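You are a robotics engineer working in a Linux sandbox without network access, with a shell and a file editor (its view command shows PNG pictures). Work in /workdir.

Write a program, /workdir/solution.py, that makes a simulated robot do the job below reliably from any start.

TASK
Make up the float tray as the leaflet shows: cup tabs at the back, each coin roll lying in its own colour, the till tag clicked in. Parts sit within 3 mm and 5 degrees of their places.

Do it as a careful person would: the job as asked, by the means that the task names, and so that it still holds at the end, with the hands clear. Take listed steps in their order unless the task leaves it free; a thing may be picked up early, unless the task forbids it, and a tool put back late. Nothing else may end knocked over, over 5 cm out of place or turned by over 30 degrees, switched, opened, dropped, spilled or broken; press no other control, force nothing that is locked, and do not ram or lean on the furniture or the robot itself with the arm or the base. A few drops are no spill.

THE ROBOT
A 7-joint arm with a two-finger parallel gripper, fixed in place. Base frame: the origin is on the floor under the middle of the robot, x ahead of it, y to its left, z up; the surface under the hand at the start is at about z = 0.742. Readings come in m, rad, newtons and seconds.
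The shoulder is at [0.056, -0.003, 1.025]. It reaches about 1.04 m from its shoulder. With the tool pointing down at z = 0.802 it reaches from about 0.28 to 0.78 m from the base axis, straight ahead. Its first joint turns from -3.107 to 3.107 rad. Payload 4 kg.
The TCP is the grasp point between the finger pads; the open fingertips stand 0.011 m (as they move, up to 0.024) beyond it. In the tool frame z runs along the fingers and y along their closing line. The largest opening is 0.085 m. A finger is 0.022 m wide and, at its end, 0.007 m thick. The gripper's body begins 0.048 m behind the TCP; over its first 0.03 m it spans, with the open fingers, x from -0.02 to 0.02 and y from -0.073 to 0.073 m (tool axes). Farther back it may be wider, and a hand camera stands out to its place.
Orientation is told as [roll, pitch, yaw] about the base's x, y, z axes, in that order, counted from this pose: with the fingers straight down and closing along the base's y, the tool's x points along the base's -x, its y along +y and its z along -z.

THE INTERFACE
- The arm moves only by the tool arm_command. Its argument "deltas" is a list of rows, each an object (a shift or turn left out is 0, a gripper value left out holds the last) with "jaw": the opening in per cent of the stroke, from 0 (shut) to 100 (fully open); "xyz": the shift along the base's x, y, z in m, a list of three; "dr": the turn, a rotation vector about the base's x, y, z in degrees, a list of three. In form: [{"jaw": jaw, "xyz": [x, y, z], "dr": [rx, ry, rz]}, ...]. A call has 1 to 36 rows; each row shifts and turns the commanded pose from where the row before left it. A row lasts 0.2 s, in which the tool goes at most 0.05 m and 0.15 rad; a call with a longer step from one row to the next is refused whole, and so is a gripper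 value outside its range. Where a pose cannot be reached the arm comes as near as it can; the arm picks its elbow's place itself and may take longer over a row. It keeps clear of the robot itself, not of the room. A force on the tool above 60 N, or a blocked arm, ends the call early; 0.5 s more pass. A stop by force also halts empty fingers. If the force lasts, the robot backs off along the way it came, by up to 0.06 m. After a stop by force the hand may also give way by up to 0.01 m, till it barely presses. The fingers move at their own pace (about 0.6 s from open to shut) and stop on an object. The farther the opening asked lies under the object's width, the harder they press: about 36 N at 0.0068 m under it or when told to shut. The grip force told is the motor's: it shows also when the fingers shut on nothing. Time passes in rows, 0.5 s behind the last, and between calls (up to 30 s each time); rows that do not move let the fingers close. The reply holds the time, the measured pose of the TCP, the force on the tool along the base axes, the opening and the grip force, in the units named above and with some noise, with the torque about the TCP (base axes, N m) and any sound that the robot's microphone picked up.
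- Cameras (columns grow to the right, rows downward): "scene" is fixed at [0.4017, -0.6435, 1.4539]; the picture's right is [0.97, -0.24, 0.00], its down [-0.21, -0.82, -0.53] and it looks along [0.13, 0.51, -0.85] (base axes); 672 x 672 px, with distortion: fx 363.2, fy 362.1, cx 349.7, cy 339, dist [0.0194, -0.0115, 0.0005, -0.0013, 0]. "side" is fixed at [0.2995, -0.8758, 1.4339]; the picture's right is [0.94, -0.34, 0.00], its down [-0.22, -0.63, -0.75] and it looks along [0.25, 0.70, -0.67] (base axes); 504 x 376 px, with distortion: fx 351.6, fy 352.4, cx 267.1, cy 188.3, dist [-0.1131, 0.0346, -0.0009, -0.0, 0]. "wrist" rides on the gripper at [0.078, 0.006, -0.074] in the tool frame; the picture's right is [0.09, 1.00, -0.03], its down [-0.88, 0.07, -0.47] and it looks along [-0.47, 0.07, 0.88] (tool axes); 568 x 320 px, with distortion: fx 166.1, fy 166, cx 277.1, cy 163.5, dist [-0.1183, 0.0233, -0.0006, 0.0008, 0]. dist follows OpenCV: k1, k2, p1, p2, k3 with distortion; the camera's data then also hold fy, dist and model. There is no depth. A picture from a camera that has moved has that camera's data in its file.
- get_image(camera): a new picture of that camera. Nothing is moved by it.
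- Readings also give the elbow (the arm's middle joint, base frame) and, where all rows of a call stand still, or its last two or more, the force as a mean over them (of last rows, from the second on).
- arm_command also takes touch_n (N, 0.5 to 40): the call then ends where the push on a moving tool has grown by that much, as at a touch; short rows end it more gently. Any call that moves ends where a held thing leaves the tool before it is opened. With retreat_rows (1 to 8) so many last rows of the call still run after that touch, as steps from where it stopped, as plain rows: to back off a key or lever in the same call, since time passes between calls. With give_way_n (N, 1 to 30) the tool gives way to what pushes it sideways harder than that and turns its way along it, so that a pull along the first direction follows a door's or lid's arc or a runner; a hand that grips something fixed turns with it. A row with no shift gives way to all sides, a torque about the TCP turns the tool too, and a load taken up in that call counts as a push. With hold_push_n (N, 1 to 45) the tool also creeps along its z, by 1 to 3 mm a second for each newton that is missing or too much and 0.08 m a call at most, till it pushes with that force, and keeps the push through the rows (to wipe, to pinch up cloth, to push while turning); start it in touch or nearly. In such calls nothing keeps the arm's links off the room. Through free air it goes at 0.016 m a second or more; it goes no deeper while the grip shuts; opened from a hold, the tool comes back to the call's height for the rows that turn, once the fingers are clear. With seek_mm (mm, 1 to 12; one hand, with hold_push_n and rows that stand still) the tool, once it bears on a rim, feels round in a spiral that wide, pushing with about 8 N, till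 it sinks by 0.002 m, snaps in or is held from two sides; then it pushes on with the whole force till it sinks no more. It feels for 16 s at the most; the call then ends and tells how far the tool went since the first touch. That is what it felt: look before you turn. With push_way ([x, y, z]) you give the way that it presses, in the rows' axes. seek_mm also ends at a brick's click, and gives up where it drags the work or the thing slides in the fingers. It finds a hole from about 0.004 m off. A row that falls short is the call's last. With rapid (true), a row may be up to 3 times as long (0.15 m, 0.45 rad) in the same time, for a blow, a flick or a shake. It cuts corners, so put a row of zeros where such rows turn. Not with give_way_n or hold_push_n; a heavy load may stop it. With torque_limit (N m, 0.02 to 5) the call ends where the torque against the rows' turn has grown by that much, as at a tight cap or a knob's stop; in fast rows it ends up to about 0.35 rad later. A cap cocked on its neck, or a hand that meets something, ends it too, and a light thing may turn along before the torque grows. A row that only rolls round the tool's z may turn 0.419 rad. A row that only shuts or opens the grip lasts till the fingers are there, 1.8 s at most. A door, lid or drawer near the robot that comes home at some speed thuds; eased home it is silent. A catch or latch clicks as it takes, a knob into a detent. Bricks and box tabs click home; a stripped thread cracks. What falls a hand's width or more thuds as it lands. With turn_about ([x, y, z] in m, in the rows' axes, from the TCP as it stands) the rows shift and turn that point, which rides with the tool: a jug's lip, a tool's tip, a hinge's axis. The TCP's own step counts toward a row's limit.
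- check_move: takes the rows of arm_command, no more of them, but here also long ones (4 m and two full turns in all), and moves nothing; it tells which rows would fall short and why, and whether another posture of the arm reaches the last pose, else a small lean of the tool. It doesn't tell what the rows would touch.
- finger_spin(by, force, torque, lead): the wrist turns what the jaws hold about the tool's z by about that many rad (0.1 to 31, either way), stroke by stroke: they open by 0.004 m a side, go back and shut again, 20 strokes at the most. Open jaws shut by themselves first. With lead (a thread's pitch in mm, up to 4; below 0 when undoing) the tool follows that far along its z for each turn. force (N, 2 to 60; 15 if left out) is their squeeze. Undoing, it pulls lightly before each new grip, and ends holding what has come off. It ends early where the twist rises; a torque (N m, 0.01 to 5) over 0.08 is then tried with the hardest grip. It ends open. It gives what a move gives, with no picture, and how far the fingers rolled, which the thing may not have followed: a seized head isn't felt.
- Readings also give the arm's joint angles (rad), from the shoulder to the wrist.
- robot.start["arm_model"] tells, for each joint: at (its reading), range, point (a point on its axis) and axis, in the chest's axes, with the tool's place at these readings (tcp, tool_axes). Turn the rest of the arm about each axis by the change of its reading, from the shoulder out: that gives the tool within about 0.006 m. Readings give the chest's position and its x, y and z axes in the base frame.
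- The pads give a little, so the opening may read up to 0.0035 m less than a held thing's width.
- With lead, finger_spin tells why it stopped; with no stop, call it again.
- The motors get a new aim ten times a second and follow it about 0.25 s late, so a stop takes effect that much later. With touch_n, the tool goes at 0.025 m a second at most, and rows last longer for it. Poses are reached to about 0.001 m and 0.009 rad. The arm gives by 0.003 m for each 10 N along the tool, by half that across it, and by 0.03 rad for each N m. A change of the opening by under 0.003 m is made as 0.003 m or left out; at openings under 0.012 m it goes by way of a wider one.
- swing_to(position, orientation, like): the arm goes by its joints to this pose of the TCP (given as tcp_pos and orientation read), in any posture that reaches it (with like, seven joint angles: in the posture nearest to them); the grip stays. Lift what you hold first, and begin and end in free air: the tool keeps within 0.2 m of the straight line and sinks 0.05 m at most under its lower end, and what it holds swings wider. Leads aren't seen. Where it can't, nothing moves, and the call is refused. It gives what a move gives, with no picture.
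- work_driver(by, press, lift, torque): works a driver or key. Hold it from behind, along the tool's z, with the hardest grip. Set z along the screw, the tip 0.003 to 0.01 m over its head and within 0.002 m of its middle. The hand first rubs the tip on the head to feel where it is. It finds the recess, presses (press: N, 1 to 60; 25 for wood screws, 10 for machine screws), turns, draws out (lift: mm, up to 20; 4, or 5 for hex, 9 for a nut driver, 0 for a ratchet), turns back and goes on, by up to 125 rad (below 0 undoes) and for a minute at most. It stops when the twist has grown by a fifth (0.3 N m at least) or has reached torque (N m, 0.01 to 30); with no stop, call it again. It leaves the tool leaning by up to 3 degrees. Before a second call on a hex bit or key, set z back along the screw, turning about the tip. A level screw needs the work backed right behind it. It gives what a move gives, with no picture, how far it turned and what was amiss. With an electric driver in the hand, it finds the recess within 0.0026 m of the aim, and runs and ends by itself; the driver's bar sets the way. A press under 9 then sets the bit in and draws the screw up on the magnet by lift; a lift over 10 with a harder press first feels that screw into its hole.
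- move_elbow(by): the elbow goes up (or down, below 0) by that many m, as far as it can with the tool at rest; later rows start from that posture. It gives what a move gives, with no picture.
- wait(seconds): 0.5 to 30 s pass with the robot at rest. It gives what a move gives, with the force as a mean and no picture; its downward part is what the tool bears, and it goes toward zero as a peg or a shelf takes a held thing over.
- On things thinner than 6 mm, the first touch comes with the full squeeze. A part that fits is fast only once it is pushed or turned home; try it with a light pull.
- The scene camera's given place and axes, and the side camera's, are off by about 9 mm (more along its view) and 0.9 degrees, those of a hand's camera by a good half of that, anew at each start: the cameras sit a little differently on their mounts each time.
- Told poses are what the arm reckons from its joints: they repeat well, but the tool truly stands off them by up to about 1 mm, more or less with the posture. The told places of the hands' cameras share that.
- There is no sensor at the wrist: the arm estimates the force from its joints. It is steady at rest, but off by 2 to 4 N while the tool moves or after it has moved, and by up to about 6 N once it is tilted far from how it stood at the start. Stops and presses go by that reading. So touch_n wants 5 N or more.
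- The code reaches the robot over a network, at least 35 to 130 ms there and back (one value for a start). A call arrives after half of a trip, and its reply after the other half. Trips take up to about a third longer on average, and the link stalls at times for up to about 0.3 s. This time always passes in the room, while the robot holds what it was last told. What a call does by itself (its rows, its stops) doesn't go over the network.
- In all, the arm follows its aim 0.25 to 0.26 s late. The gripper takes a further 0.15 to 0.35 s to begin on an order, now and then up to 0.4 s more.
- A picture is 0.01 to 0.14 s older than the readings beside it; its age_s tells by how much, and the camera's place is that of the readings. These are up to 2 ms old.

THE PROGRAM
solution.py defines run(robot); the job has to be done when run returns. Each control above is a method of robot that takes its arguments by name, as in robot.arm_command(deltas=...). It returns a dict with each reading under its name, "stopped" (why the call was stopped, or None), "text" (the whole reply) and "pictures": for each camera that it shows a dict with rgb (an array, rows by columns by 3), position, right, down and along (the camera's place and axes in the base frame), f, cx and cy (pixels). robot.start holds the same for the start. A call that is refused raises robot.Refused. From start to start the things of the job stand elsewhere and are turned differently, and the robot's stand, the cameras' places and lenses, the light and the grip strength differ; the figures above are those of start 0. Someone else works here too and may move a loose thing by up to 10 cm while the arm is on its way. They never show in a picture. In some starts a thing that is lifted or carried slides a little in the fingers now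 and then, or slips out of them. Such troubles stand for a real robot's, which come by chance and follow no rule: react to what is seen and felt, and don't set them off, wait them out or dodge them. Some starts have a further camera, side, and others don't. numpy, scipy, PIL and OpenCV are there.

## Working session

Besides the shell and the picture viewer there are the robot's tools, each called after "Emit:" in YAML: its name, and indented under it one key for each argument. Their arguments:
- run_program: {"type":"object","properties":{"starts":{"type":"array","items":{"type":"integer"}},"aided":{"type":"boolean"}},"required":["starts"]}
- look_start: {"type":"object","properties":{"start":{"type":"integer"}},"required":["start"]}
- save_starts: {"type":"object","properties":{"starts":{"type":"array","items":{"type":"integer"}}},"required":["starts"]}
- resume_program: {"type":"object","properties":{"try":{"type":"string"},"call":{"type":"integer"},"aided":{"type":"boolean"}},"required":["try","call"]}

Start 0 reads:
t: 0.0
tcp_pos: [0.2887, -0.3413, 0.9807]
orientation: [0.0, 0.0, 0.0]
contact_force: [0.0, 0.0, 0.0]
wrist_torque: [0.0, 0.0, 0.0]
gripper_width: 0.0851
grip_force: 0.1
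joint angles: [-0.979, 0.307, 0.007, 1.71, -0.003, 1.124, -2.154]
elbow: [0.126, -0.108, 1.4261]
chest position: [0.0001, -0.0001, 1.0248]
chest axes: [[1.0, 0.0002, 0.0], [-0.0002, 1.0, 0.0], [0.0, 0.0, 1.0]]
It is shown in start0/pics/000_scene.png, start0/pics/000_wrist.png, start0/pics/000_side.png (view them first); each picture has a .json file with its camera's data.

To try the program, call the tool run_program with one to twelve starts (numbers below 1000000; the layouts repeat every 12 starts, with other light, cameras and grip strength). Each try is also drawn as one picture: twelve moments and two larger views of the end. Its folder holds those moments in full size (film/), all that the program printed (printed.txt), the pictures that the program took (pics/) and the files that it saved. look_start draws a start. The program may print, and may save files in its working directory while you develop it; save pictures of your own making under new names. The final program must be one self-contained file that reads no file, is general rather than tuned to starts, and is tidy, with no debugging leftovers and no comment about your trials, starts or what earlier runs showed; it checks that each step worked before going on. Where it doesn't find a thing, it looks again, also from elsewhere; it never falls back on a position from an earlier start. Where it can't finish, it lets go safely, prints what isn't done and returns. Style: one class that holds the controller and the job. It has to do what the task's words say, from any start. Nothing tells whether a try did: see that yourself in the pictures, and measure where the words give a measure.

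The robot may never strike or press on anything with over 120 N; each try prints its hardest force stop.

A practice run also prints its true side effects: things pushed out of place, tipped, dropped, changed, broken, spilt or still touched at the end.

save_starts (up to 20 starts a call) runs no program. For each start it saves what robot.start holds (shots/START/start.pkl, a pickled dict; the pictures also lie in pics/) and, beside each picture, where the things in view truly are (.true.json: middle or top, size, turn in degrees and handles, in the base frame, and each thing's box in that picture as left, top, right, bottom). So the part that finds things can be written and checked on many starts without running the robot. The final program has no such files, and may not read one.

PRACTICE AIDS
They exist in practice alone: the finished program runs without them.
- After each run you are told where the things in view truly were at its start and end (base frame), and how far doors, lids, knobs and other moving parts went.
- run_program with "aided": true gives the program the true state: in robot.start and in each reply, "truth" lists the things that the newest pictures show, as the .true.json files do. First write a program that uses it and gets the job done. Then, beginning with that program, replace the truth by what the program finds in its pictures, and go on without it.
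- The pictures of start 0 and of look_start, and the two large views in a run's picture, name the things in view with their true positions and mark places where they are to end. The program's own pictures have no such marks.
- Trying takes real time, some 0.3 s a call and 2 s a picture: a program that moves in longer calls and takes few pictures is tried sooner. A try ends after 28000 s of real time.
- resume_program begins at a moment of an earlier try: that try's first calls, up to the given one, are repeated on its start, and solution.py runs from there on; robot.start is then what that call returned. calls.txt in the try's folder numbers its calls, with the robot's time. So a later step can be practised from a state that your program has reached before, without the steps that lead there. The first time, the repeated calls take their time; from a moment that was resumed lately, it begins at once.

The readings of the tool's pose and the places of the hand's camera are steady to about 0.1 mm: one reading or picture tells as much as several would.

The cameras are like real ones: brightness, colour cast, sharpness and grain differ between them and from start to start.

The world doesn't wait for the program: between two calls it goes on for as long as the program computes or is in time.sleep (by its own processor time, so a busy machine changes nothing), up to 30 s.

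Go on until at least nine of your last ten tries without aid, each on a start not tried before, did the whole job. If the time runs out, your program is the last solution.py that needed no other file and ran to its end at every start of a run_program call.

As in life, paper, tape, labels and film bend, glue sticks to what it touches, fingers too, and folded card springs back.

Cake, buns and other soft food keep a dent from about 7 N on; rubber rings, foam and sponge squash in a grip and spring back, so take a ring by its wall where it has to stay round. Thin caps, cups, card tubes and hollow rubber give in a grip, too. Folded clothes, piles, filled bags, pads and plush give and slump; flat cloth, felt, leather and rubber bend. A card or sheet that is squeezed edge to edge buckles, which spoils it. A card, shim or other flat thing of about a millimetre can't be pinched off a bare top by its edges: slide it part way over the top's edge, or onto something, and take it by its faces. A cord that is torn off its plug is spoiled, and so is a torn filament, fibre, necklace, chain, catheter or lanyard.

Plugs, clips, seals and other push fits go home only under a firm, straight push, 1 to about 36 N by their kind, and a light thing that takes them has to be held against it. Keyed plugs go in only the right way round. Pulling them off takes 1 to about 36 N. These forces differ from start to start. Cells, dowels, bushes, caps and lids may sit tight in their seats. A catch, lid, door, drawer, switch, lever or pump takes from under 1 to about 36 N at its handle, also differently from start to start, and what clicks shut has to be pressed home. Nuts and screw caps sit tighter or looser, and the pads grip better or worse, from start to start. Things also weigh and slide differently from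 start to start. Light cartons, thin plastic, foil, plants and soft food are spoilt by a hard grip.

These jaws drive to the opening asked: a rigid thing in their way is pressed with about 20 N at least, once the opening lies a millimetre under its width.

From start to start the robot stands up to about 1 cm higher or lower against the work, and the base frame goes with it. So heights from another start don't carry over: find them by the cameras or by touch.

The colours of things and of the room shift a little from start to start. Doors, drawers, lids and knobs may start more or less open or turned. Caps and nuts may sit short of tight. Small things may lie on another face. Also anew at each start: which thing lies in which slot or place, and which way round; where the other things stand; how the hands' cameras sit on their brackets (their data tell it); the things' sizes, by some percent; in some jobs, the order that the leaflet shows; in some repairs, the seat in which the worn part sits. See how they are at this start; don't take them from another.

```bash
cd /workdir && ls -laR . | head -50 && cat start0/pics/*.json; nproc; free -g; python3 -c "import cv2, numpy, scipy; print(cv2.__version__, numpy.__version__, scipy.__version__)"; pip list 2>/dev/null
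```

```text
.:
total 16
drwxr-xr-x  4 agent agent 4096 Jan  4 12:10 .
drwxr-xr-x 22 root  root  4096 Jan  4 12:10 ..
drwxr-xr-x  2 agent agent 4096 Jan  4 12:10 pics
drwxr-xr-x  3 agent agent 4096 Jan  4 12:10 start0

./pics:
total 8
drwxr-xr-x 2 agent agent 4096 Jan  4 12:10 .
drwxr-xr-x 4 agent agent 4096 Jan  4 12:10 ..

./start0:
total 12
drwxr-xr-x 3 agent agent 4096 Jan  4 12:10 .
drwxr-xr-x 4 agent agent 4096 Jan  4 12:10 ..
drwxr-xr-x 2 agent agent 4096 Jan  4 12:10 pics

./start0/pics:
total 1304
drwxr-xr-x 2 agent agent   4096 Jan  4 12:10 .
drwxr-xr-x 3 agent agent   4096 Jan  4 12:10 ..
-rw-r--r-- 1 agent agent    276 Jan  1  1970 000_scene.json
-rw-r--r-- 1 agent agent 690248 Jan  1  1970 000_scene.png
-rw-r--r-- 1 agent agent    275 Jan  1  1970 000_side.json
-rw-r--r-- 1 agent agent 334788 Jan  1  1970 000_side.png
-rw-r--r-- 1 agent agent    278 Jan  1  1970 000_wrist.json
-rw-r--r-- 1 agent agent 286314 Jan  1  1970 000_wrist.png
{"position": [0.4017, -0.6435, 1.4539], "right": [0.9703, -0.2421, 0.0], "down": [-0.2055, -0.8235, -0.5287], "along": [0.128, 0.513, -0.8488], "f": 363.2, "cx": 349.7, "cy": 339.0, "fy": 362.1, "dist": [0.0194, -0.0115, 0.0005, -0.0013, 0], "model": "radial", "age_s": 0.058}{"position": [0.2995, -0.8758, 1.4339], "right": [0.9416, -0.3368, 0.0], "down": [-0.2243, -0.6271, -0.7459], "along": [0.2512, 0.7023, -0.666], "f": 351.6, "cx": 267.1, "cy": 188.3, "fy": 352.4, "dist": [-0.1131, 0.0346, -0.0009, -0.0, 0], "model": "radial", "age_s": 0.072}{"position": [0.2101, -0.3359, 1.0562], "right": [-0.0915, 0.9955, 0.0266], "down": [0.8792, 0.0682, 0.4716], "along": [0.4677, 0.0666, -0.8814], "f": 166.1, "cx": 277.1, "cy": 163.5, "fy": 166.0, "dist": [-0.1183, 0.0233, -0.0006, 0.0008, 0], "model": "radial", "age_s": 0.046}2
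               total        used        free      shared  buff/cache   available
Mem:               3           0           3           0           0           3
Swap:              0           0           0
4.12.0 2.3.5 1.16.1
```

View /workdir/start0/pics/000_scene.png

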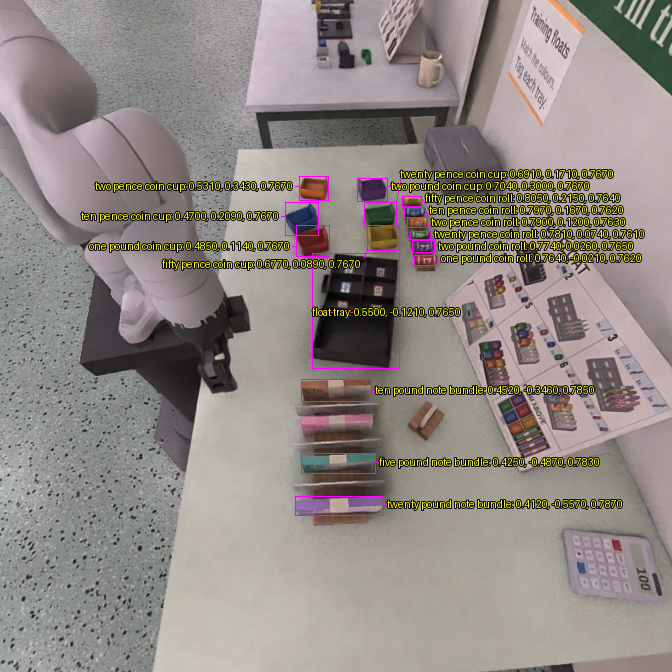

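View /workdir/start0/pics/000_wrist.png

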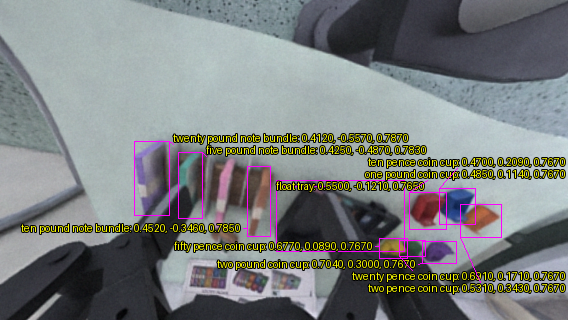

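View /workdir/start0/pics/000_side.png

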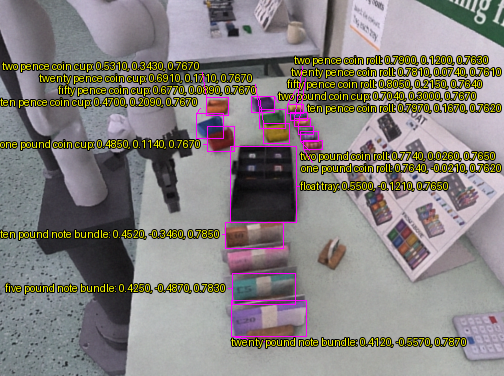

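Emit:
save_starts:
  starts: [0,1,2,3,4,5,6,7,8,9,10,11]

```text
shots/0: start.pkl, pics/000_scene.true.json, pics/000_wrist.true.json, pics/000_side.true.json
shots/1: start.pkl, pics/000_scene.true.json, pics/000_wrist.true.json, pics/000_side.true.json
shots/2: start.pkl, pics/000_scene.true.json, pics/000_wrist.true.json, pics/000_side.true.json
shots/3: start.pkl, pics/000_scene.true.json, pics/000_wrist.true.json, pics/000_side.true.json
shots/4: start.pkl, pics/000_scene.true.json, pics/000_wrist.true.json, pics/000_side.true.json
shots/5: start.pkl, pics/000_scene.true.json, pics/000_wrist.true.json, pics/000_side.true.json
shots/6: start.pkl, pics/000_scene.true.json, pics/000_wrist.true.json, pics/000_side.true.json
shots/7: start.pkl, pics/000_scene.true.json, pics/000_wrist.true.json, pics/000_side.true.json
shots/8: start.pkl, pics/000_scene.true.json, pics/000_wrist.true.json, pics/000_side.true.json
shots/9: start.pkl, pics/000_scene.true.json, pics/000_wrist.true.json, pics/000_side.true.json
shots/10: start.pkl, pics/000_scene.true.json, pics/000_wrist.true.json, pics/000_side.true.json
shots/11: start.pkl, pics/000_scene.true.json, pics/000_wrist.true.json, pics/000_side.true.json
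```

```bash
cd /workdir && ls -R shots/0 shots/1; cat shots/0/pics/000_scene.true.json; echo; python3 -c "
import pickle
s=pickle.load(open('shots/0/start.pkl','rb'))
for k,v in s.items():
    if k!='pictures': print(k,':',v)
for k,v in s['pictures'].items():
    print(k,{a:(b if a!='rgb' else b.shape) for a,b in v.items()})
"
```

```text
shots/0:
pics
start.pkl

shots/0/pics:
000_scene.json
000_scene.png
000_scene.true.json
000_side.json
000_side.png
000_side.true.json
000_wrist.json
000_wrist.png
000_wrist.true.json

shots/1:
pics
start.pkl

shots/1/pics:
000_scene.json
000_scene.png
000_scene.true.json
000_side.json
000_side.png
000_side.true.json
000_wrist.json
000_wrist.png
000_wrist.true.json
{"time_s": 0.0, "things": [{"name": "float tray", "centre": [0.55, -0.121, 0.765], "size": [0.311, 0.187, 0.046], "yaw": -111.0, "tilt": 0, "foot_top_z": [0.742, 0.788], "box": [312, 253, 399, 368]}, {"name": "two pound coin cup", "centre": [0.704, 0.3, 0.767], "size": [0.058, 0.079, 0.051], "yaw": 92.0, "tilt": 0, "foot_top_z": [0.742, 0.793], "box": [357, 178, 387, 201]}, {"name": "two pound coin roll", "centre": [0.774, 0.026, 0.765], "size": [0.029, 0.029, 0.051], "yaw": -100.0, "tilt": 90, "foot_top_z": [0.75, 0.779], "box": [412, 240, 434, 252]}, {"name": "one pound coin cup", "centre": [0.485, 0.114, 0.767], "size": [0.058, 0.079, 0.051], "yaw": -83.0, "tilt": 0, "foot_top_z": [0.742, 0.793], "box": [296, 225, 329, 256]}, {"name": "one pound coin roll", "centre": [0.764, -0.021, 0.762], "size": [0.024, 0.024, 0.057], "yaw": -100.0, "tilt": 90, "foot_top_z": [0.749, 0.774], "box": [414, 255, 437, 265]}, {"name": "fifty pence coin cup", "centre": [0.677, 0.089, 0.767], "size": [0.058, 0.079, 0.051], "yaw": 86.0, "tilt": 0, "foot_top_z": [0.742, 0.793], "box": [367, 225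, 399, 250]}, {"name": "fifty pence coin roll", "centre": [0.805, 0.215, 0.764], "size": [0.028, 0.028, 0.054], "yaw": 80.0, "tilt": 90, "foot_top_z": [0.75, 0.778], "box": [402, 196, 421, 206]}, {"name": "twenty pence coin cup", "centre": [0.691, 0.171, 0.767], "size": [0.058, 0.079, 0.051], "yaw": -91.0, "tilt": 0, "foot_top_z": [0.742, 0.793], "box": [364, 202, 396, 227]}, {"name": "twenty pence coin roll", "centre": [0.781, 0.074, 0.761], "size": [0.022, 0.022, 0.052], "yaw": 80.0, "tilt": 90, "foot_top_z": [0.748, 0.773], "box": [410, 231, 430, 239]}, {"name": "ten pence coin cup", "centre": [0.47, 0.209, 0.767], "size": [0.058, 0.079, 0.051], "yaw": -71.0, "tilt": 0, "foot_top_z": [0.742, 0.793], "box": [285, 202, 318, 235]}, {"name": "ten pence coin roll", "centre": [0.797, 0.167, 0.762], "size": [0.025, 0.025, 0.056], "yaw": -100.0, "tilt": 90, "foot_top_z": [0.749, 0.776], "box": [404, 207, 425, 217]}, {"name": "two pence coin cup", "centre": [0.531, 0.343, 0.767], "size": [0.058, 0.079, 0.051], "yaw": -113.0, "tilt": 0, "foot_top_z": [0.742, 0.793], "box": [299, 176, 328, 200]}, {"name": "two pence coin roll", "centre": [0.79, 0.12, 0.763], "size": [0.027, 0.027, 0.052], "yaw": -100.0, "tilt": 90, "foot_top_z": [0.749, 0.777], "box": [407, 217, 427, 227]}, {"name": "five pound note bundle", "centre": [0.425, -0.487, 0.783], "size": [0.128, 0.014, 0.067], "yaw": -11.0, "tilt": 0, "foot_top_z": [0.75, 0.817], "box": [301, 453, 375, 473]}, {"name": "ten pound note bundle", "centre": [0.452, -0.346, 0.785], "size": [0.135, 0.014, 0.071], "yaw": -11.0, "tilt": 0, "foot_top_z": [0.75, 0.821], "box": [301, 379, 371, 401]}, {"name": "twenty pound note bundle", "centre": [0.412, -0.557, 0.787], "size": [0.142, 0.014, 0.075], "yaw": -11.0, "tilt": 0, "foot_top_z": [0.75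, 0.825], "box": [295, 496, 383, 515]}]}
stopped : None
text : t: 0.0
tcp_pos: [0.2887, -0.3413, 0.9807]
orientation: [0.0, 0.0, 0.0]
contact_force: [0.0, 0.0, 0.0]
wrist_torque: [0.0, 0.0, 0.0]
gripper_width: 0.0851
grip_force: 0.1
joint angles: [-0.979, 0.307, 0.007, 1.71, -0.003, 1.124, -2.154]
elbow: [0.126, -0.108, 1.4261]
chest position: [0.0001, -0.0001, 1.0248]
chest axes: [[1.0, 0.0002, 0.0], [-0.0002, 1.0, 0.0], [0.0, 0.0, 1.0]]
t : 0.0
tcp_pos : [0.2887, -0.3413, 0.9807]
orientation : [0.0, 0.0, 0.0]
contact_force : [0.0, 0.0, 0.0]
wrist_torque : [0.0, 0.0, 0.0]
gripper_width : 0.0851
grip_force : 0.1
joint angles : [-0.979, 0.307, 0.007, 1.71, -0.003, 1.124, -2.154]
elbow : [0.126, -0.108, 1.4261]
chest position : [0.0001, -0.0001, 1.0248]
chest axes : [[1.0, 0.0002, 0.0], [-0.0002, 1.0, 0.0], [0.0, 0.0, 1.0]]
arm_model : {'at': [-0.9793, 0.30648, 0.00681, 1.71042, -0.00297, 1.12417, -2.15409], 'range': [[-3.05433, 3.05433], [-2.19911, 2.19911], [-3.05433, 3.05433], [0.03491, 2.53073], [-3.05433, 3.05433], [-2.04204, 2.04204], [-3.05433, 3.05433]], 'point': [[0.06, 0.0, -0.1284], [0.0555, -0.003, 0.0], [0.0856, -0.0592, 0.2006], [0.1263, -0.1084, 0.4011], [0.2353, -0.2618, 0.3112], [0.2881, -0.3414, 0.2655], [0.2884, -0.3413, 0.098]], 'axis': [[0.0, 0.0, 1.0], [0.8302, 0.5575, 0.0], [-0.1682, 0.2505, -0.9534], [0.8338, 0.5521, -0.0021], [-0.4973, 0.7527, 0.4315], [0.8345, 0.551, 0.0007], [-0.0008, 0.0, 1.0]], 'slides': [False, False, False, False, False, False, False], 'tcp': [0.2886, -0.3413, -0.044], 'tool_axes': [[-1.0, -0.0003, -0.0008], [-0.0003, 1.0, 0.0], [0.0008, 0.0, -1.0]]}
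scene {'position': array([ 0.4017, -0.6435,  1.4539]), 'right': array([ 0.9703, -0.2421,  0.    ]), 'down': array([-0.2055, -0.8235, -0.5287]), 'along': array([ 0.128 ,  0.513 , -0.8488]), 'f': 363.2, 'cx': 349.7, 'cy': 339.0, 'fy': 362.1, 'dist': array([ 0.0194, -0.0115,  0.0005, -0.0013,  0.    ]), 'model': 'radial', 'age_s': 0.058, 'rgb': (672, 672, 3)}
wrist {'position': array([ 0.2101, -0.3359,  1.0562]), 'right': array([-0.0915,  0.9955,  0.0266]), 'down': array([0.8792, 0.0682, 0.4716]), 'along': array([ 0.4677,  0.0666, -0.8814]), 'f': 166.1, 'cx': 277.1, 'cy': 163.5, 'fy': 166.0, 'dist': array([-0.1183,  0.0233, -0.0006,  0.0008,  0.    ]), 'model': 'radial', 'age_s': 0.046, 'rgb': (320, 568, 3)}
side {'position': array([ 0.2995, -0.8758,  1.4339]), 'right': array([ 0.9416, -0.3368,  0.    ]), 'down': array([-0.2243, -0.6271, -0.7459]), 'along': array([ 0.2512,  0.7023, -0.666 ]), 'f': 351.6, 'cx': 267.1, 'cy': 188.3, 'fy': 352.4, 'dist': array([-0.1131,  0.0346, -0.0009, -0.    ,  0.    ]), 'model': 'radial', 'age_s': 0.072, 'rgb': (376, 504, 3)}
```

```bash
cd /workdir && mkdir -p v && python3 -c "
import cv2,numpy as np
for j in range(3):
    ims=[cv2.imread(f'shots/{i}/pics/000_scene.png') for i in range(j*4,j*4+4)]
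    print([i.shape for i in ims])
    ims=[cv2.resize(i,(672,672)) for i in ims]
    cv2.imwrite(f'v/sc{j}.png',np.vstack([np.hstack(ims[:2]),np.hstack(ims[2:])]))
im=cv2.imread('shots/0/pics/000_scene.png')
cv2.imwrite('v/leaf.png',cv2.resize(im[230:490,430:672],None,fx=4,fy=4,interpolation=cv2.INTER_CUBIC))
cv2.imwrite('v/obj.png',cv2.resize(im[160:540,270:460],None,fx=3.5,fy=3.5,interpolation=cv2.INTER_CUBIC))
"
```

```text
[(672, 672, 3), (672, 672, 3), (672, 672, 3), (672, 672, 3)]
[(672, 672, 3), (672, 672, 3), (672, 672, 3), (672, 672, 3)]
[(672, 672, 3), (672, 672, 3), (672, 672, 3), (672, 672, 3)]
```

View /workdir/v/leaf.png

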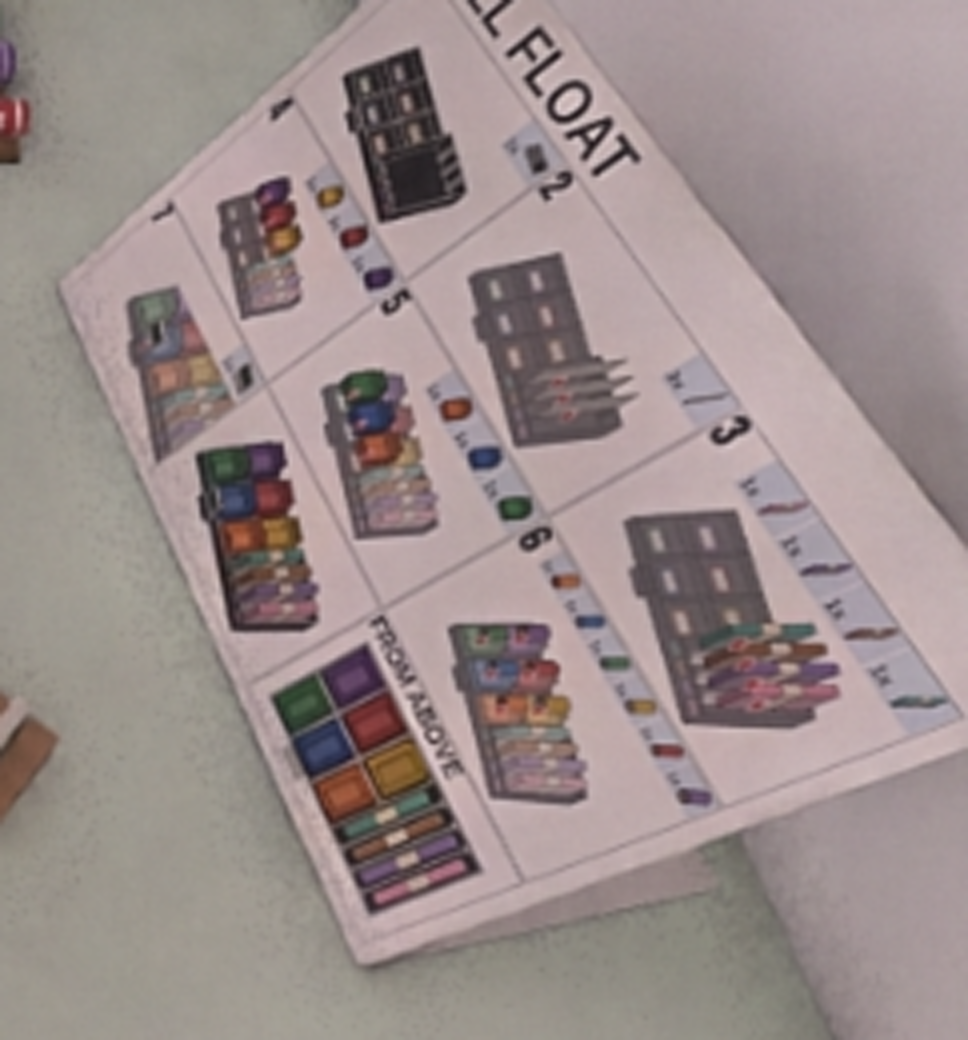

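View /workdir/v/obj.png

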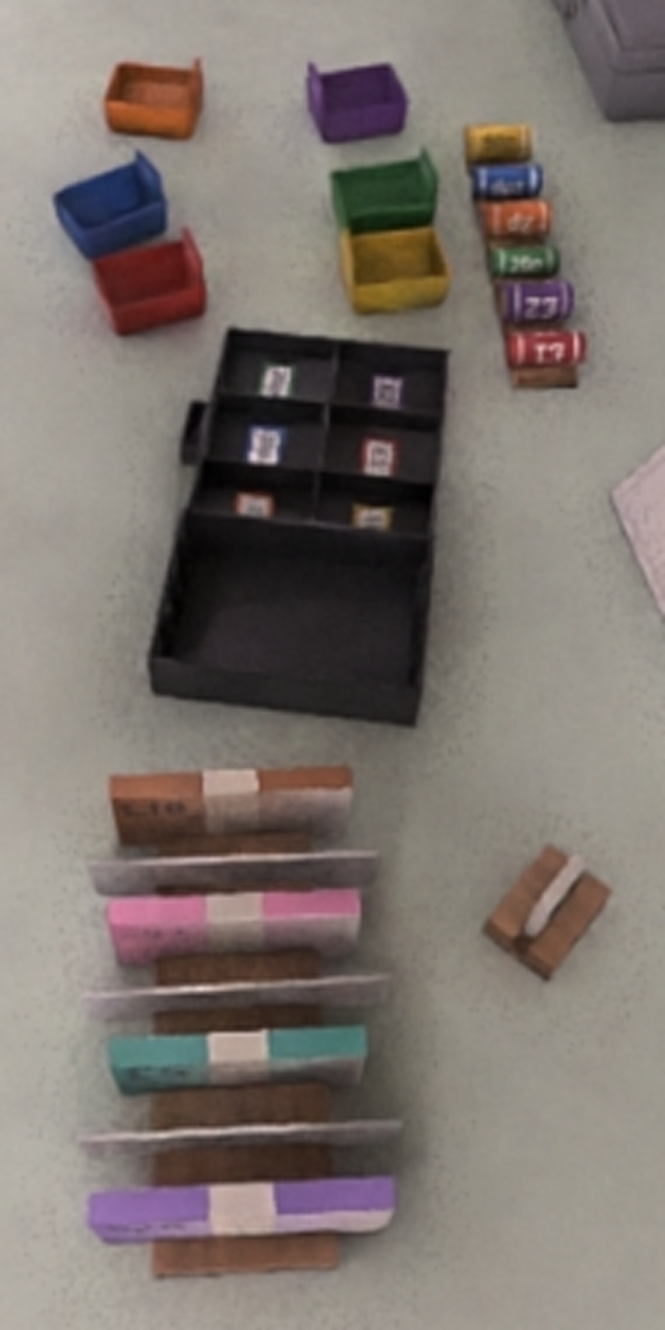

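View /workdir/v/sc0.png

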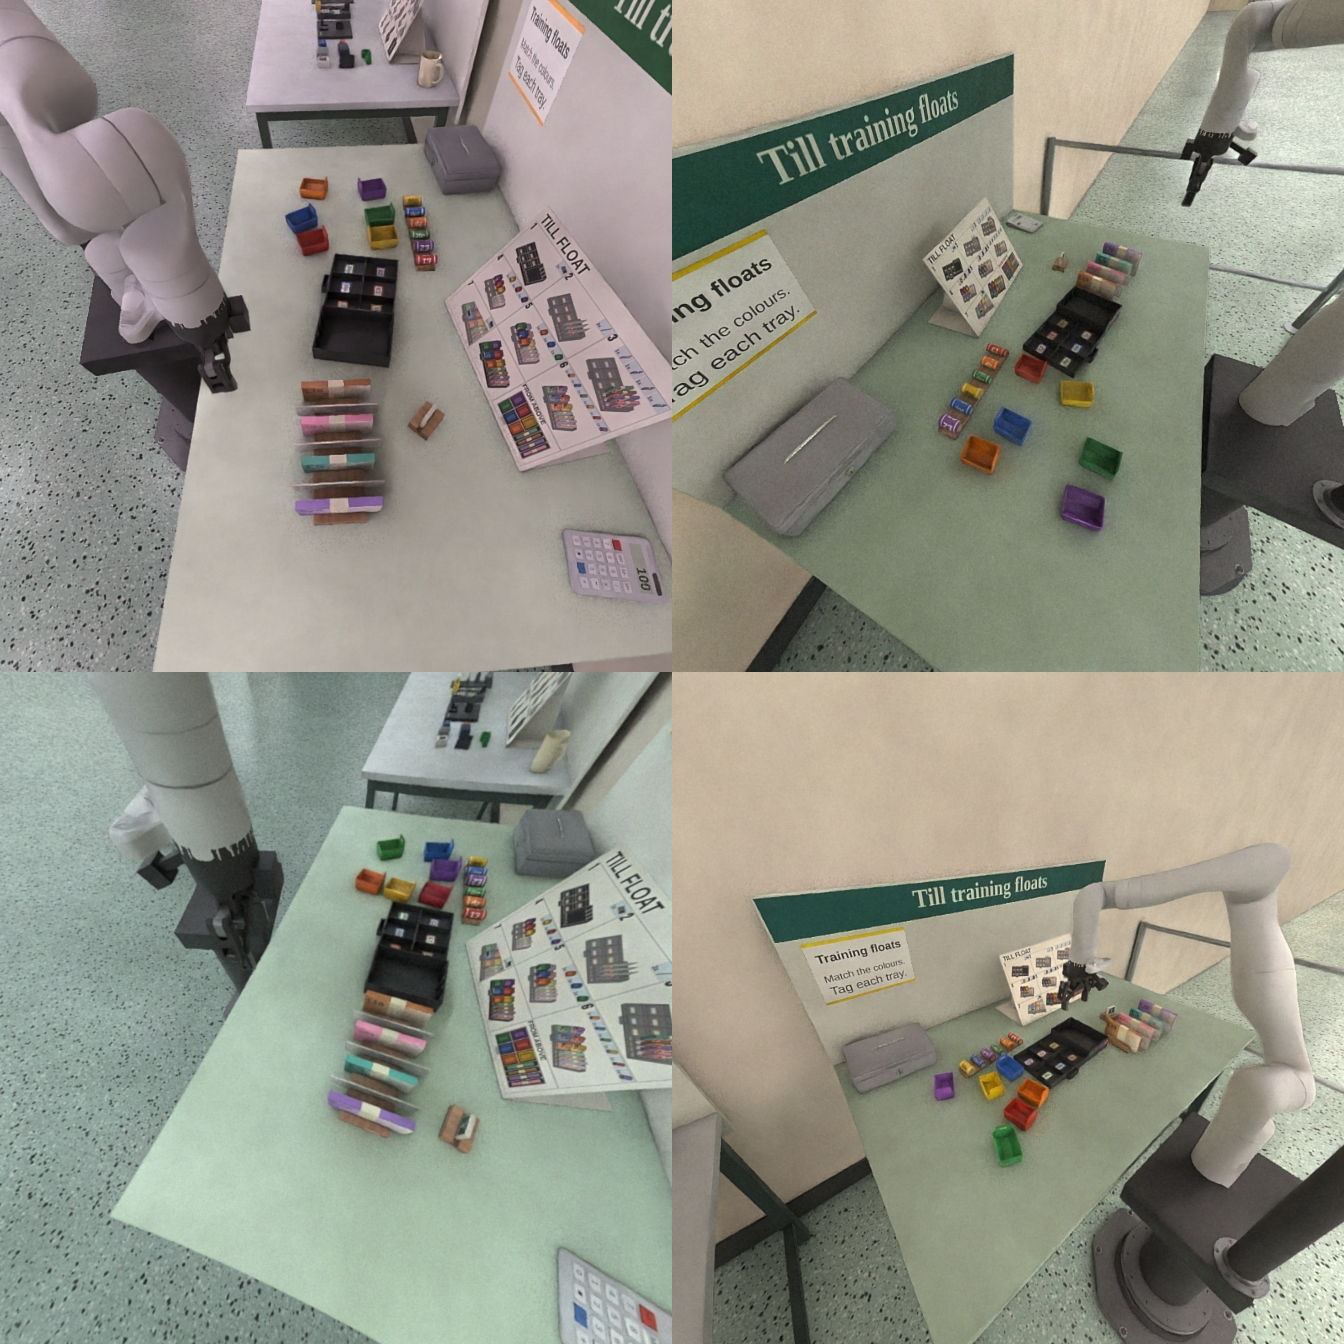

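View /workdir/v/sc1.png

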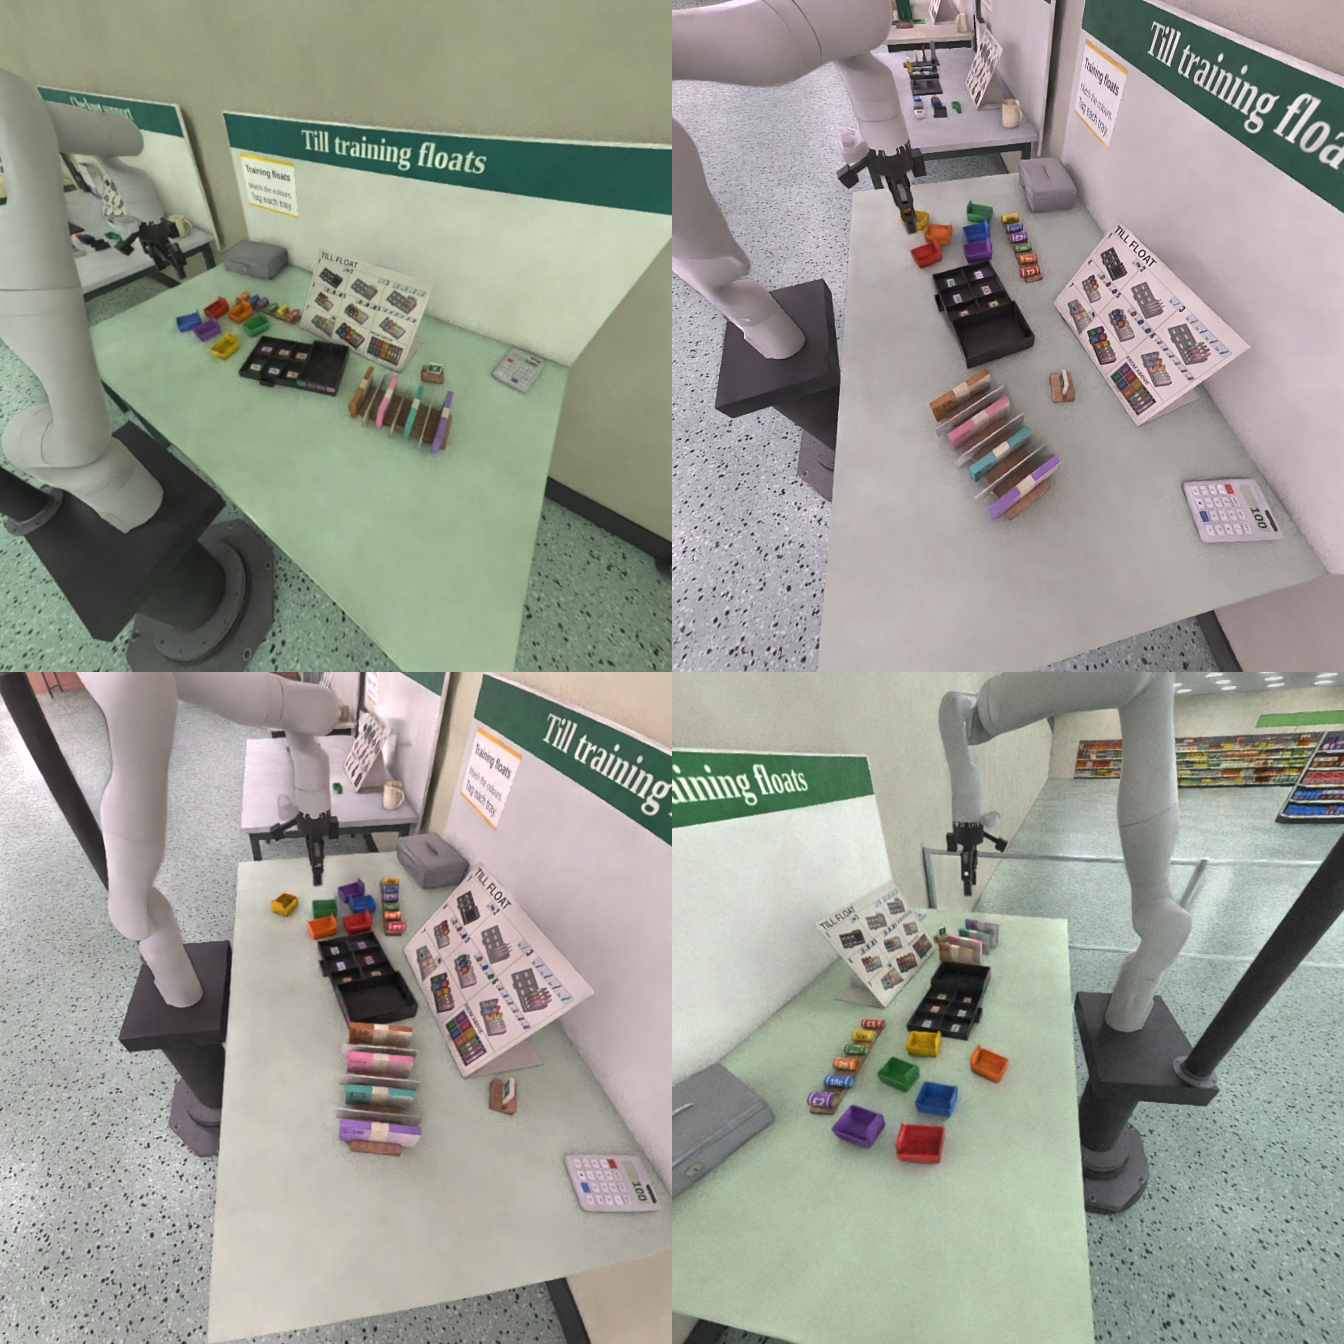

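View /workdir/v/sc2.png

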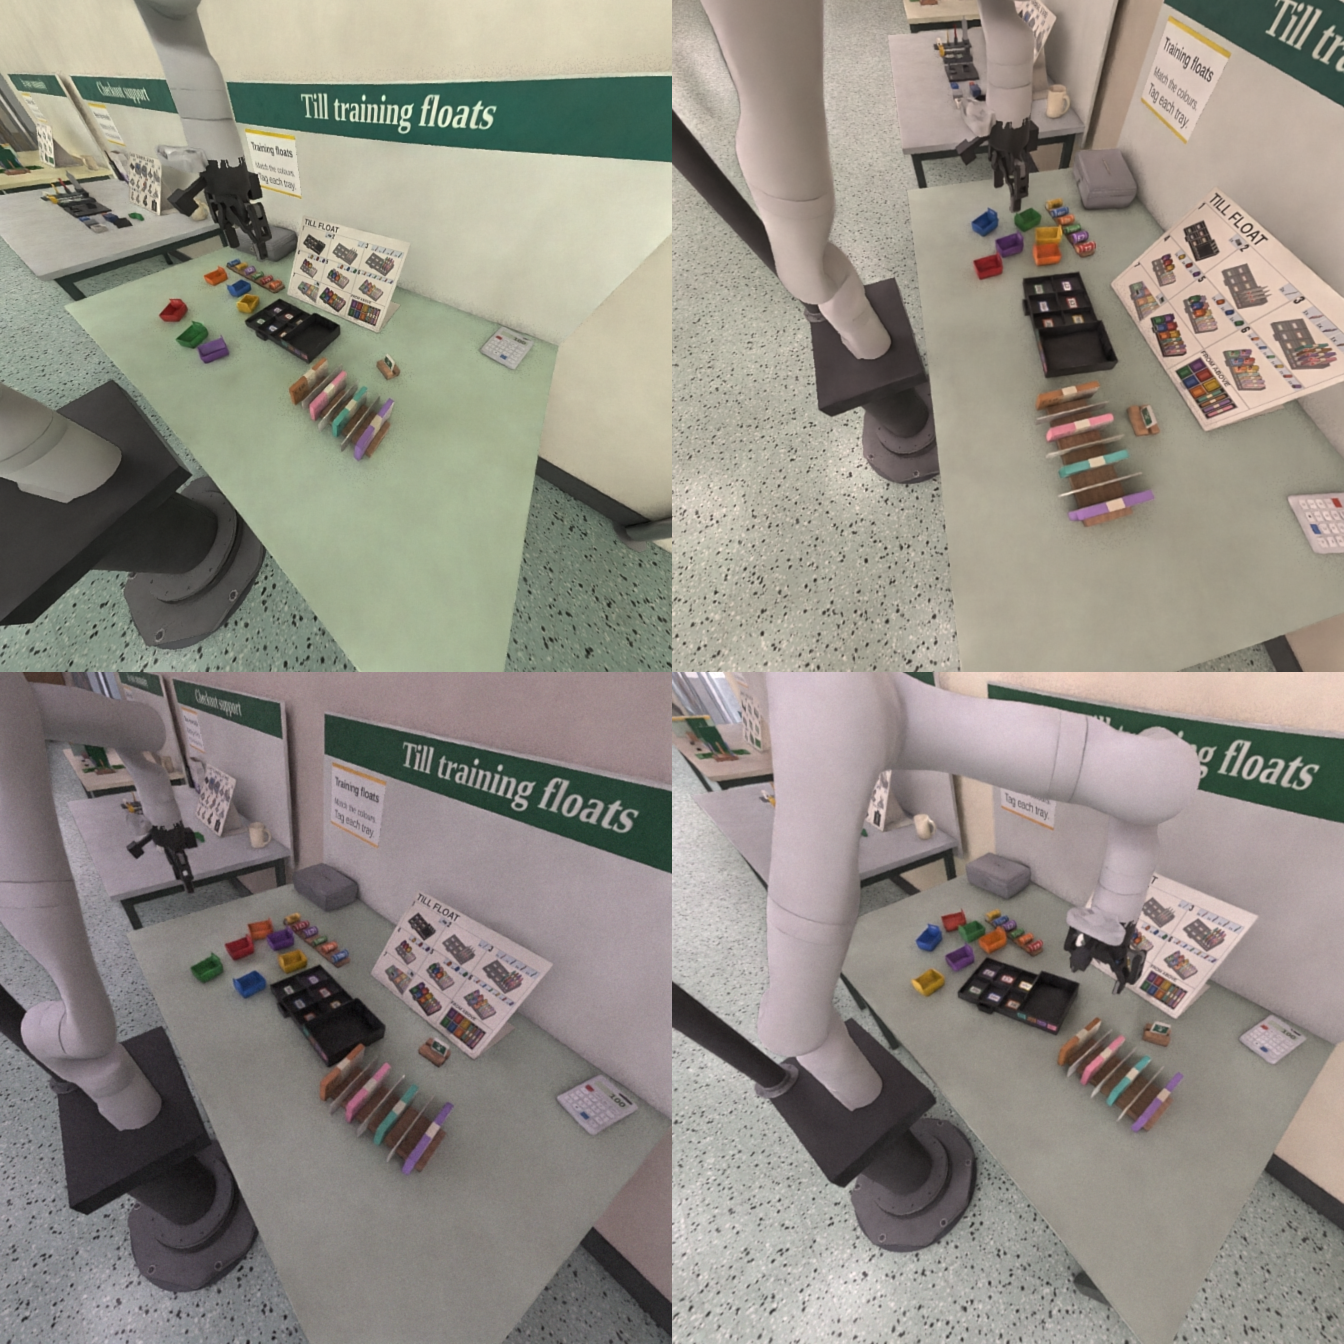

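```bash
cd /workdir && python3 -c "
import json,pickle,glob,numpy as np
for i in range(12):
    s=pickle.load(open(f'shots/{i}/start.pkl','rb'))
    T={}
    for f in glob.glob(f'shots/{i}/pics/*.true.json'):
        for t in json.load(open(f))['things']: T[t['name']]=t
    w=s['pictures']['wrist']
    print('==',i,s['tcp_pos'],s['orientation'],s['joint angles'],s['chest position'],w['f'],w['rgb'].shape,w['dist'], s['pictures']['scene']['f'])
    if i<2:
      for n,t in T.items(): print('  ',n,t['centre'],t['size'],t['yaw'],t['tilt'],t['foot_top_z'],{k:v for k,v in t.items() if k not in('name','centre','size','yaw','tilt','foot_top_z','box')})
    else:
      for n,t in T.items():
        if 'cup' in n and 'two pound' not in n: continue
        if 'roll' in n and 'two pound' not in n: continue
        if 'bundle' in n and 'twenty' not in n: continue
        print('  ',n,t['centre'],t['size'],t['yaw'],t['tilt'],t['foot_top_z'])
"
```

```text
== 0 [0.2887, -0.3413, 0.9807] [0.0, 0.0, 0.0] [-0.979, 0.307, 0.007, 1.71, -0.003, 1.124, -2.154] [0.0001, -0.0001, 1.0248] 166.1 (320, 568, 3) [-0.1183  0.0233 -0.0006  0.0008  0.    ] 363.2
   float tray [0.55, -0.121, 0.765] [0.311, 0.187, 0.046] -111.0 0 [0.742, 0.788] {}
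   two pound coin cup [0.704, 0.3, 0.767] [0.058, 0.079, 0.051] 92.0 0 [0.742, 0.793] {}
   two pound coin roll [0.774, 0.026, 0.765] [0.029, 0.029, 0.051] -100.0 90 [0.75, 0.779] {}
   one pound coin cup [0.485, 0.114, 0.767] [0.058, 0.079, 0.051] -83.0 0 [0.742, 0.793] {}
   one pound coin roll [0.764, -0.021, 0.762] [0.024, 0.024, 0.057] -100.0 90 [0.749, 0.774] {}
   fifty pence coin cup [0.677, 0.089, 0.767] [0.058, 0.079, 0.051] 86.0 0 [0.742, 0.793] {}
   fifty pence coin roll [0.805, 0.215, 0.764] [0.028, 0.028, 0.054] 80.0 90 [0.75, 0.778] {}
   twenty pence coin cup [0.691, 0.171, 0.767] [0.058, 0.079, 0.051] -91.0 0 [0.742, 0.793] {}
   twenty pence coin roll [0.781, 0.074, 0.761] [0.022, 0.022, 0.052] 80.0 90 [0.748, 0.773] {}
   ten pence coin cup [0.47, 0.209, 0.767] [0.058, 0.079, 0.051] -71.0 0 [0.742, 0.793] {}
   ten pence coin roll [0.797, 0.167, 0.762] [0.025, 0.025, 0.056] -100.0 90 [0.749, 0.776] {}
   two pence coin cup [0.531, 0.343, 0.767] [0.058, 0.079, 0.051] -113.0 0 [0.742, 0.793] {}
   two pence coin roll [0.79, 0.12, 0.763] [0.027, 0.027, 0.052] -100.0 90 [0.749, 0.777] {}
   five pound note bundle [0.425, -0.487, 0.783] [0.128, 0.014, 0.067] -11.0 0 [0.75, 0.817] {}
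   ten pound note bundle [0.452, -0.346, 0.785] [0.135, 0.014, 0.071] -11.0 0 [0.75, 0.821] {}
   twenty pound note bundle [0.412, -0.557, 0.787] [0.142, 0.014, 0.075] -11.0 0 [0.75, 0.825] {}
== 1 [0.3659, -0.33, 1.0676] [-0.002, 0.0, 0.002] [-0.564, 0.342, 0.382, 1.389, -0.126, 1.435, -2.197] [-0.0001, 0.0001, 1.0248] 179.6 (320, 568, 3) [-1.317e-01  3.540e-02 -1.000e-04 -1.400e-03  0.000e+00] 314.2
   float tray [0.527, -0.038, 0.757] [0.298, 0.179, 0.044] -100.0 0 [0.735, 0.779] {}
   two pound coin cup [0.368, 0.407, 0.759] [0.056, 0.076, 0.049] -80.0 0 [0.735, 0.784] {}
   two pound coin roll [0.69, 0.385, 0.757] [0.028, 0.028, 0.049] 91.0 90 [0.743, 0.771] {}
   one pound coin cup [0.588, 0.156, 0.759] [0.056, 0.076, 0.049] 91.0 0 [0.735, 0.784] {}
   one pound coin roll [0.7, 0.143, 0.755] [0.023, 0.023, 0.055] -89.0 90 [0.741, 0.768] {}
   fifty pence coin cup [0.457, 0.176, 0.759] [0.056, 0.076, 0.049] 112.0 0 [0.735, 0.784] {}
   fifty pence coin roll [0.691, 0.288, 0.757] [0.027, 0.027, 0.052] 91.0 90 [0.743, 0.77] {}
   twenty pence coin cup [0.363, 0.301, 0.759] [0.056, 0.076, 0.049] 91.0 0 [0.735, 0.784] {}
   twenty pence coin roll [0.692, 0.239, 0.754] [0.021, 0.021, 0.05] 91.0 90 [0.742, 0.766] {}
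   ten pence coin cup [0.56, 0.324, 0.759] [0.056, 0.076, 0.049] -92.0 0 [0.735, 0.784] {}
   ten pence coin roll [0.691, 0.336, 0.755] [0.024, 0.024, 0.054] 91.0 90 [0.742, 0.768] {}
   two pence coin cup [0.592, 0.412, 0.759] [0.056, 0.076, 0.049] 96.0 0 [0.735, 0.784] {}
   two pence coin roll [0.693, 0.192, 0.756] [0.025, 0.025, 0.05] 91.0 90 [0.743, 0.769] {}
   five pound note bundle [0.506, -0.364, 0.775] [0.123, 0.014, 0.064] -9.0 0 [0.743, 0.807] {}
   ten pound note bundle [0.528, -0.228, 0.777] [0.13, 0.014, 0.068] -9.0 0 [0.743, 0.811] {}
   twenty pound note bundle [0.495, -0.432, 0.779] [0.137, 0.014, 0.072] -9.0 0 [0.743, 0.814] {}
== 2 [0.263, -0.3774, 1.0067] [-0.001, 0.0, 0.0] [-1.084, 0.321, -0.003, 1.599, 0.002, 1.22, -2.063] [-0.0001, -0.0, 1.0247] 173.6 (320, 568, 3) [-0.0862  0.0294  0.0009  0.0006  0.    ] 259.0
   float tray [0.57, -0.156, 0.76] [0.324, 0.194, 0.048] -105.0 0 [0.736, 0.784]
   two pound coin cup [0.705, 0.178, 0.762] [0.061, 0.082, 0.053] -97.0 0 [0.736, 0.789]
   two pound coin roll [0.789, 0.119, 0.76] [0.03, 0.03, 0.053] -102.0 90 [0.744, 0.775]
   twenty pound note bundle [0.455, -0.577, 0.783] [0.148, 0.015, 0.078] -16.0 0 [0.744, 0.822]
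== 3 [0.5435, 0.0094, 0.9911] [0.0, 0.0, -0.002] [-0.506, 0.623, -0.918, 1.419, 0.497, 1.34, 2.709] [-0.0002, 0.0001, 1.0249] 122.4 (320, 568, 3) [-0.0618  0.0063  0.0003  0.003   0.    ] 280.8
   float tray [0.566, 0.005, 0.774] [0.325, 0.195, 0.048] -86.0 0 [0.749, 0.798]
   two pound coin cup [0.68, 0.433, 0.776] [0.061, 0.083, 0.054] 65.0 0 [0.749, 0.803]
   two pound coin roll [0.714, 0.243, 0.774] [0.03, 0.03, 0.054] -83.0 90 [0.758, 0.789]
   twenty pound note bundle [0.474, -0.44, 0.797] [0.149, 0.015, 0.078] 0.0 0 [0.758, 0.836]
== 4 [0.4564, 0.2954, 1.0262] [0.002, 0.0, 0.0] [0.499, 0.473, -0.227, 1.316, 0.105, 1.361, 2.417] [0.0001, -0.0003, 1.0249] 180.6 (320, 568, 3) [-0.0949  0.0314 -0.0011 -0.0017  0.    ] 302.9
   float tray [0.54, -0.043, 0.77] [0.302, 0.181, 0.045] -72.0 0 [0.747, 0.792]
   two pound coin cup [0.502, 0.314, 0.772] [0.057, 0.077, 0.05] -102.0 0 [0.747, 0.797]
   two pound coin roll [0.715, 0.257, 0.771] [0.028, 0.028, 0.05] 93.0 90 [0.756, 0.785]
   twenty pound note bundle [0.568, -0.486, 0.792] [0.138, 0.014, 0.073] 7.0 0 [0.755, 0.828]
== 5 [0.4427, -0.0351, 1.0619] [0.0, -0.002, -0.002] [2.079, -0.742, 1.372, 1.63, 0.728, 1.658, 2.445] [-0.0001, 0.0001, 1.0248] 191.9 (320, 568, 3) [-0.1139  0.0408  0.0003 -0.0014  0.    ] 329.5
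   float tray [0.559, -0.082, 0.771] [0.327, 0.196, 0.049] -89.0 0 [0.747, 0.795]
   two pound coin cup [0.637, 0.134, 0.773] [0.061, 0.083, 0.054] -93.0 0 [0.747, 0.8]
   two pound coin roll [0.783, 0.148, 0.77] [0.031, 0.031, 0.054] 83.0 90 [0.754, 0.786]
   twenty pound note bundle [0.498, -0.549, 0.794] [0.15, 0.015, 0.079] 14.0 0 [0.755, 0.834]
== 6 [0.4451, 0.1184, 1.0215] [0.0, -0.002, 0.002] [-0.443, 0.447, -1.082, 1.623, 0.405, 1.318, 2.442] [0.0002, -0.0, 1.0248] 174.5 (320, 568, 3) [-0.1345  0.0264  0.0003  0.0007  0.    ] 340.5
   float tray [0.549, -0.011, 0.773] [0.326, 0.196, 0.048] -81.0 0 [0.749, 0.797]
   two pound coin cup [0.587, 0.39, 0.776] [0.061, 0.083, 0.054] -71.0 0 [0.749, 0.803]
   two pound coin roll [0.716, 0.338, 0.772] [0.031, 0.031, 0.054] 82.0 90 [0.757, 0.788]
   twenty pound note bundle [0.504, -0.453, 0.797] [0.149, 0.015, 0.079] -13.0 0 [0.758, 0.836]
== 7 [0.5035, -0.1774, 1.0408] [-0.002, -0.002, 0.002] [0.063, 0.463, 0.719, 1.37, -0.302, 1.419, -2.491] [0.0, 0.0, 1.0248] 158.1 (320, 568, 3) [-0.0689  0.0195 -0.     -0.0025  0.    ] 292.0
   float tray [0.542, -0.054, 0.758] [0.307, 0.184, 0.046] -98.0 0 [0.735, 0.78]
   two pound coin cup [0.661, 0.37, 0.76] [0.058, 0.078, 0.051] 75.0 0 [0.735, 0.785]
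   two pound coin roll [0.758, 0.32, 0.756] [0.029, 0.029, 0.051] -92.0 90 [0.742, 0.771]
   twenty pound note bundle [0.501, -0.462, 0.78] [0.141, 0.014, 0.074] -20.0 0 [0.743, 0.817]
== 8 [0.487, -0.0512, 1.0675] [0.0, 0.0, 0.0] [0.314, 0.312, 0.614, 1.463, -0.18, 1.424, -2.84] [0.0001, -0.0001, 1.0248] 171.5 (320, 568, 3) [-0.1306  0.0267  0.0019 -0.0002  0.    ] 236.3
   float tray [0.579, -0.014, 0.761] [0.281, 0.169, 0.042] -88.0 0 [0.74, 0.781]
   two pound coin cup [0.372, 0.089, 0.763] [0.053, 0.071, 0.046] -109.0 0 [0.74, 0.786]
   two pound coin roll [0.714, 0.377, 0.761] [0.026, 0.026, 0.046] 90.0 90 [0.746, 0.776]
   twenty pound note bundle [0.454, -0.415, 0.781] [0.129, 0.013, 0.068] -1.0 0 [0.747, 0.815]
== 9 [0.4585, 0.0356, 1.0585] [0.0, 0.0, 0.0] [-0.661, 0.405, -1.091, 1.539, 0.361, 1.417, 2.691] [-0.0002, -0.0002, 1.0247] 191.8 (320, 568, 3) [-0.0815  0.0404 -0.0001  0.0012  0.    ] 299.1
   float tray [0.562, -0.128, 0.759] [0.319, 0.191, 0.047] -104.0 0 [0.736, 0.783]
   two pound coin cup [0.544, 0.197, 0.762] [0.06, 0.081, 0.053] -87.0 0 [0.736, 0.788]
   two pound coin roll [0.771, 0.138, 0.759] [0.03, 0.03, 0.053] 88.0 90 [0.744, 0.774]
   twenty pound note bundle [0.424, -0.554, 0.783] [0.146, 0.015, 0.077] -8.0 0 [0.744, 0.821]
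== 10 [0.3575, 0.377, 1.0297] [0.002, 0.0, 0.0] [0.977, 0.422, 0.12, 1.372, -0.051, 1.349, 2.286] [-0.0, -0.0001, 1.0249] 147.9 (320, 568, 3) [-0.1058  0.014   0.0011 -0.0018  0.    ] 333.1
   float tray [0.551, 0.022, 0.763] [0.319, 0.192, 0.047] -90.0 0 [0.739, 0.787]
   two pound coin cup [0.604, 0.369, 0.766] [0.06, 0.081, 0.053] -91.0 0 [0.739, 0.792]
   two pound coin roll [0.709, 0.347, 0.762] [0.03, 0.03, 0.053] 96.0 90 [0.746, 0.779]
   twenty pound note bundle [0.534, -0.401, 0.786] [0.146, 0.015, 0.077] 15.0 0 [0.748, 0.824]
== 11 [0.4777, -0.3262, 1.0189] [0.0, 0.0, 0.0] [-0.469, 0.559, 0.356, 1.204, -0.188, 1.408, -2.335] [-0.0001, 0.0, 1.0248] 170.2 (320, 568, 3) [-0.0805  0.0257 -0.0002 -0.0005  0.    ] 310.7
   float tray [0.533, -0.081, 0.757] [0.319, 0.192, 0.047] -75.0 0 [0.734, 0.781]
   two pound coin cup [0.527, 0.162, 0.76] [0.06, 0.081, 0.053] -100.0 0 [0.733, 0.786]
   two pound coin roll [0.756, 0.153, 0.758] [0.03, 0.03, 0.053] 81.0 90 [0.743, 0.773]
   twenty pound note bundle [0.468, -0.546, 0.78] [0.147, 0.015, 0.077] -6.0 0 [0.742, 0.819]
```

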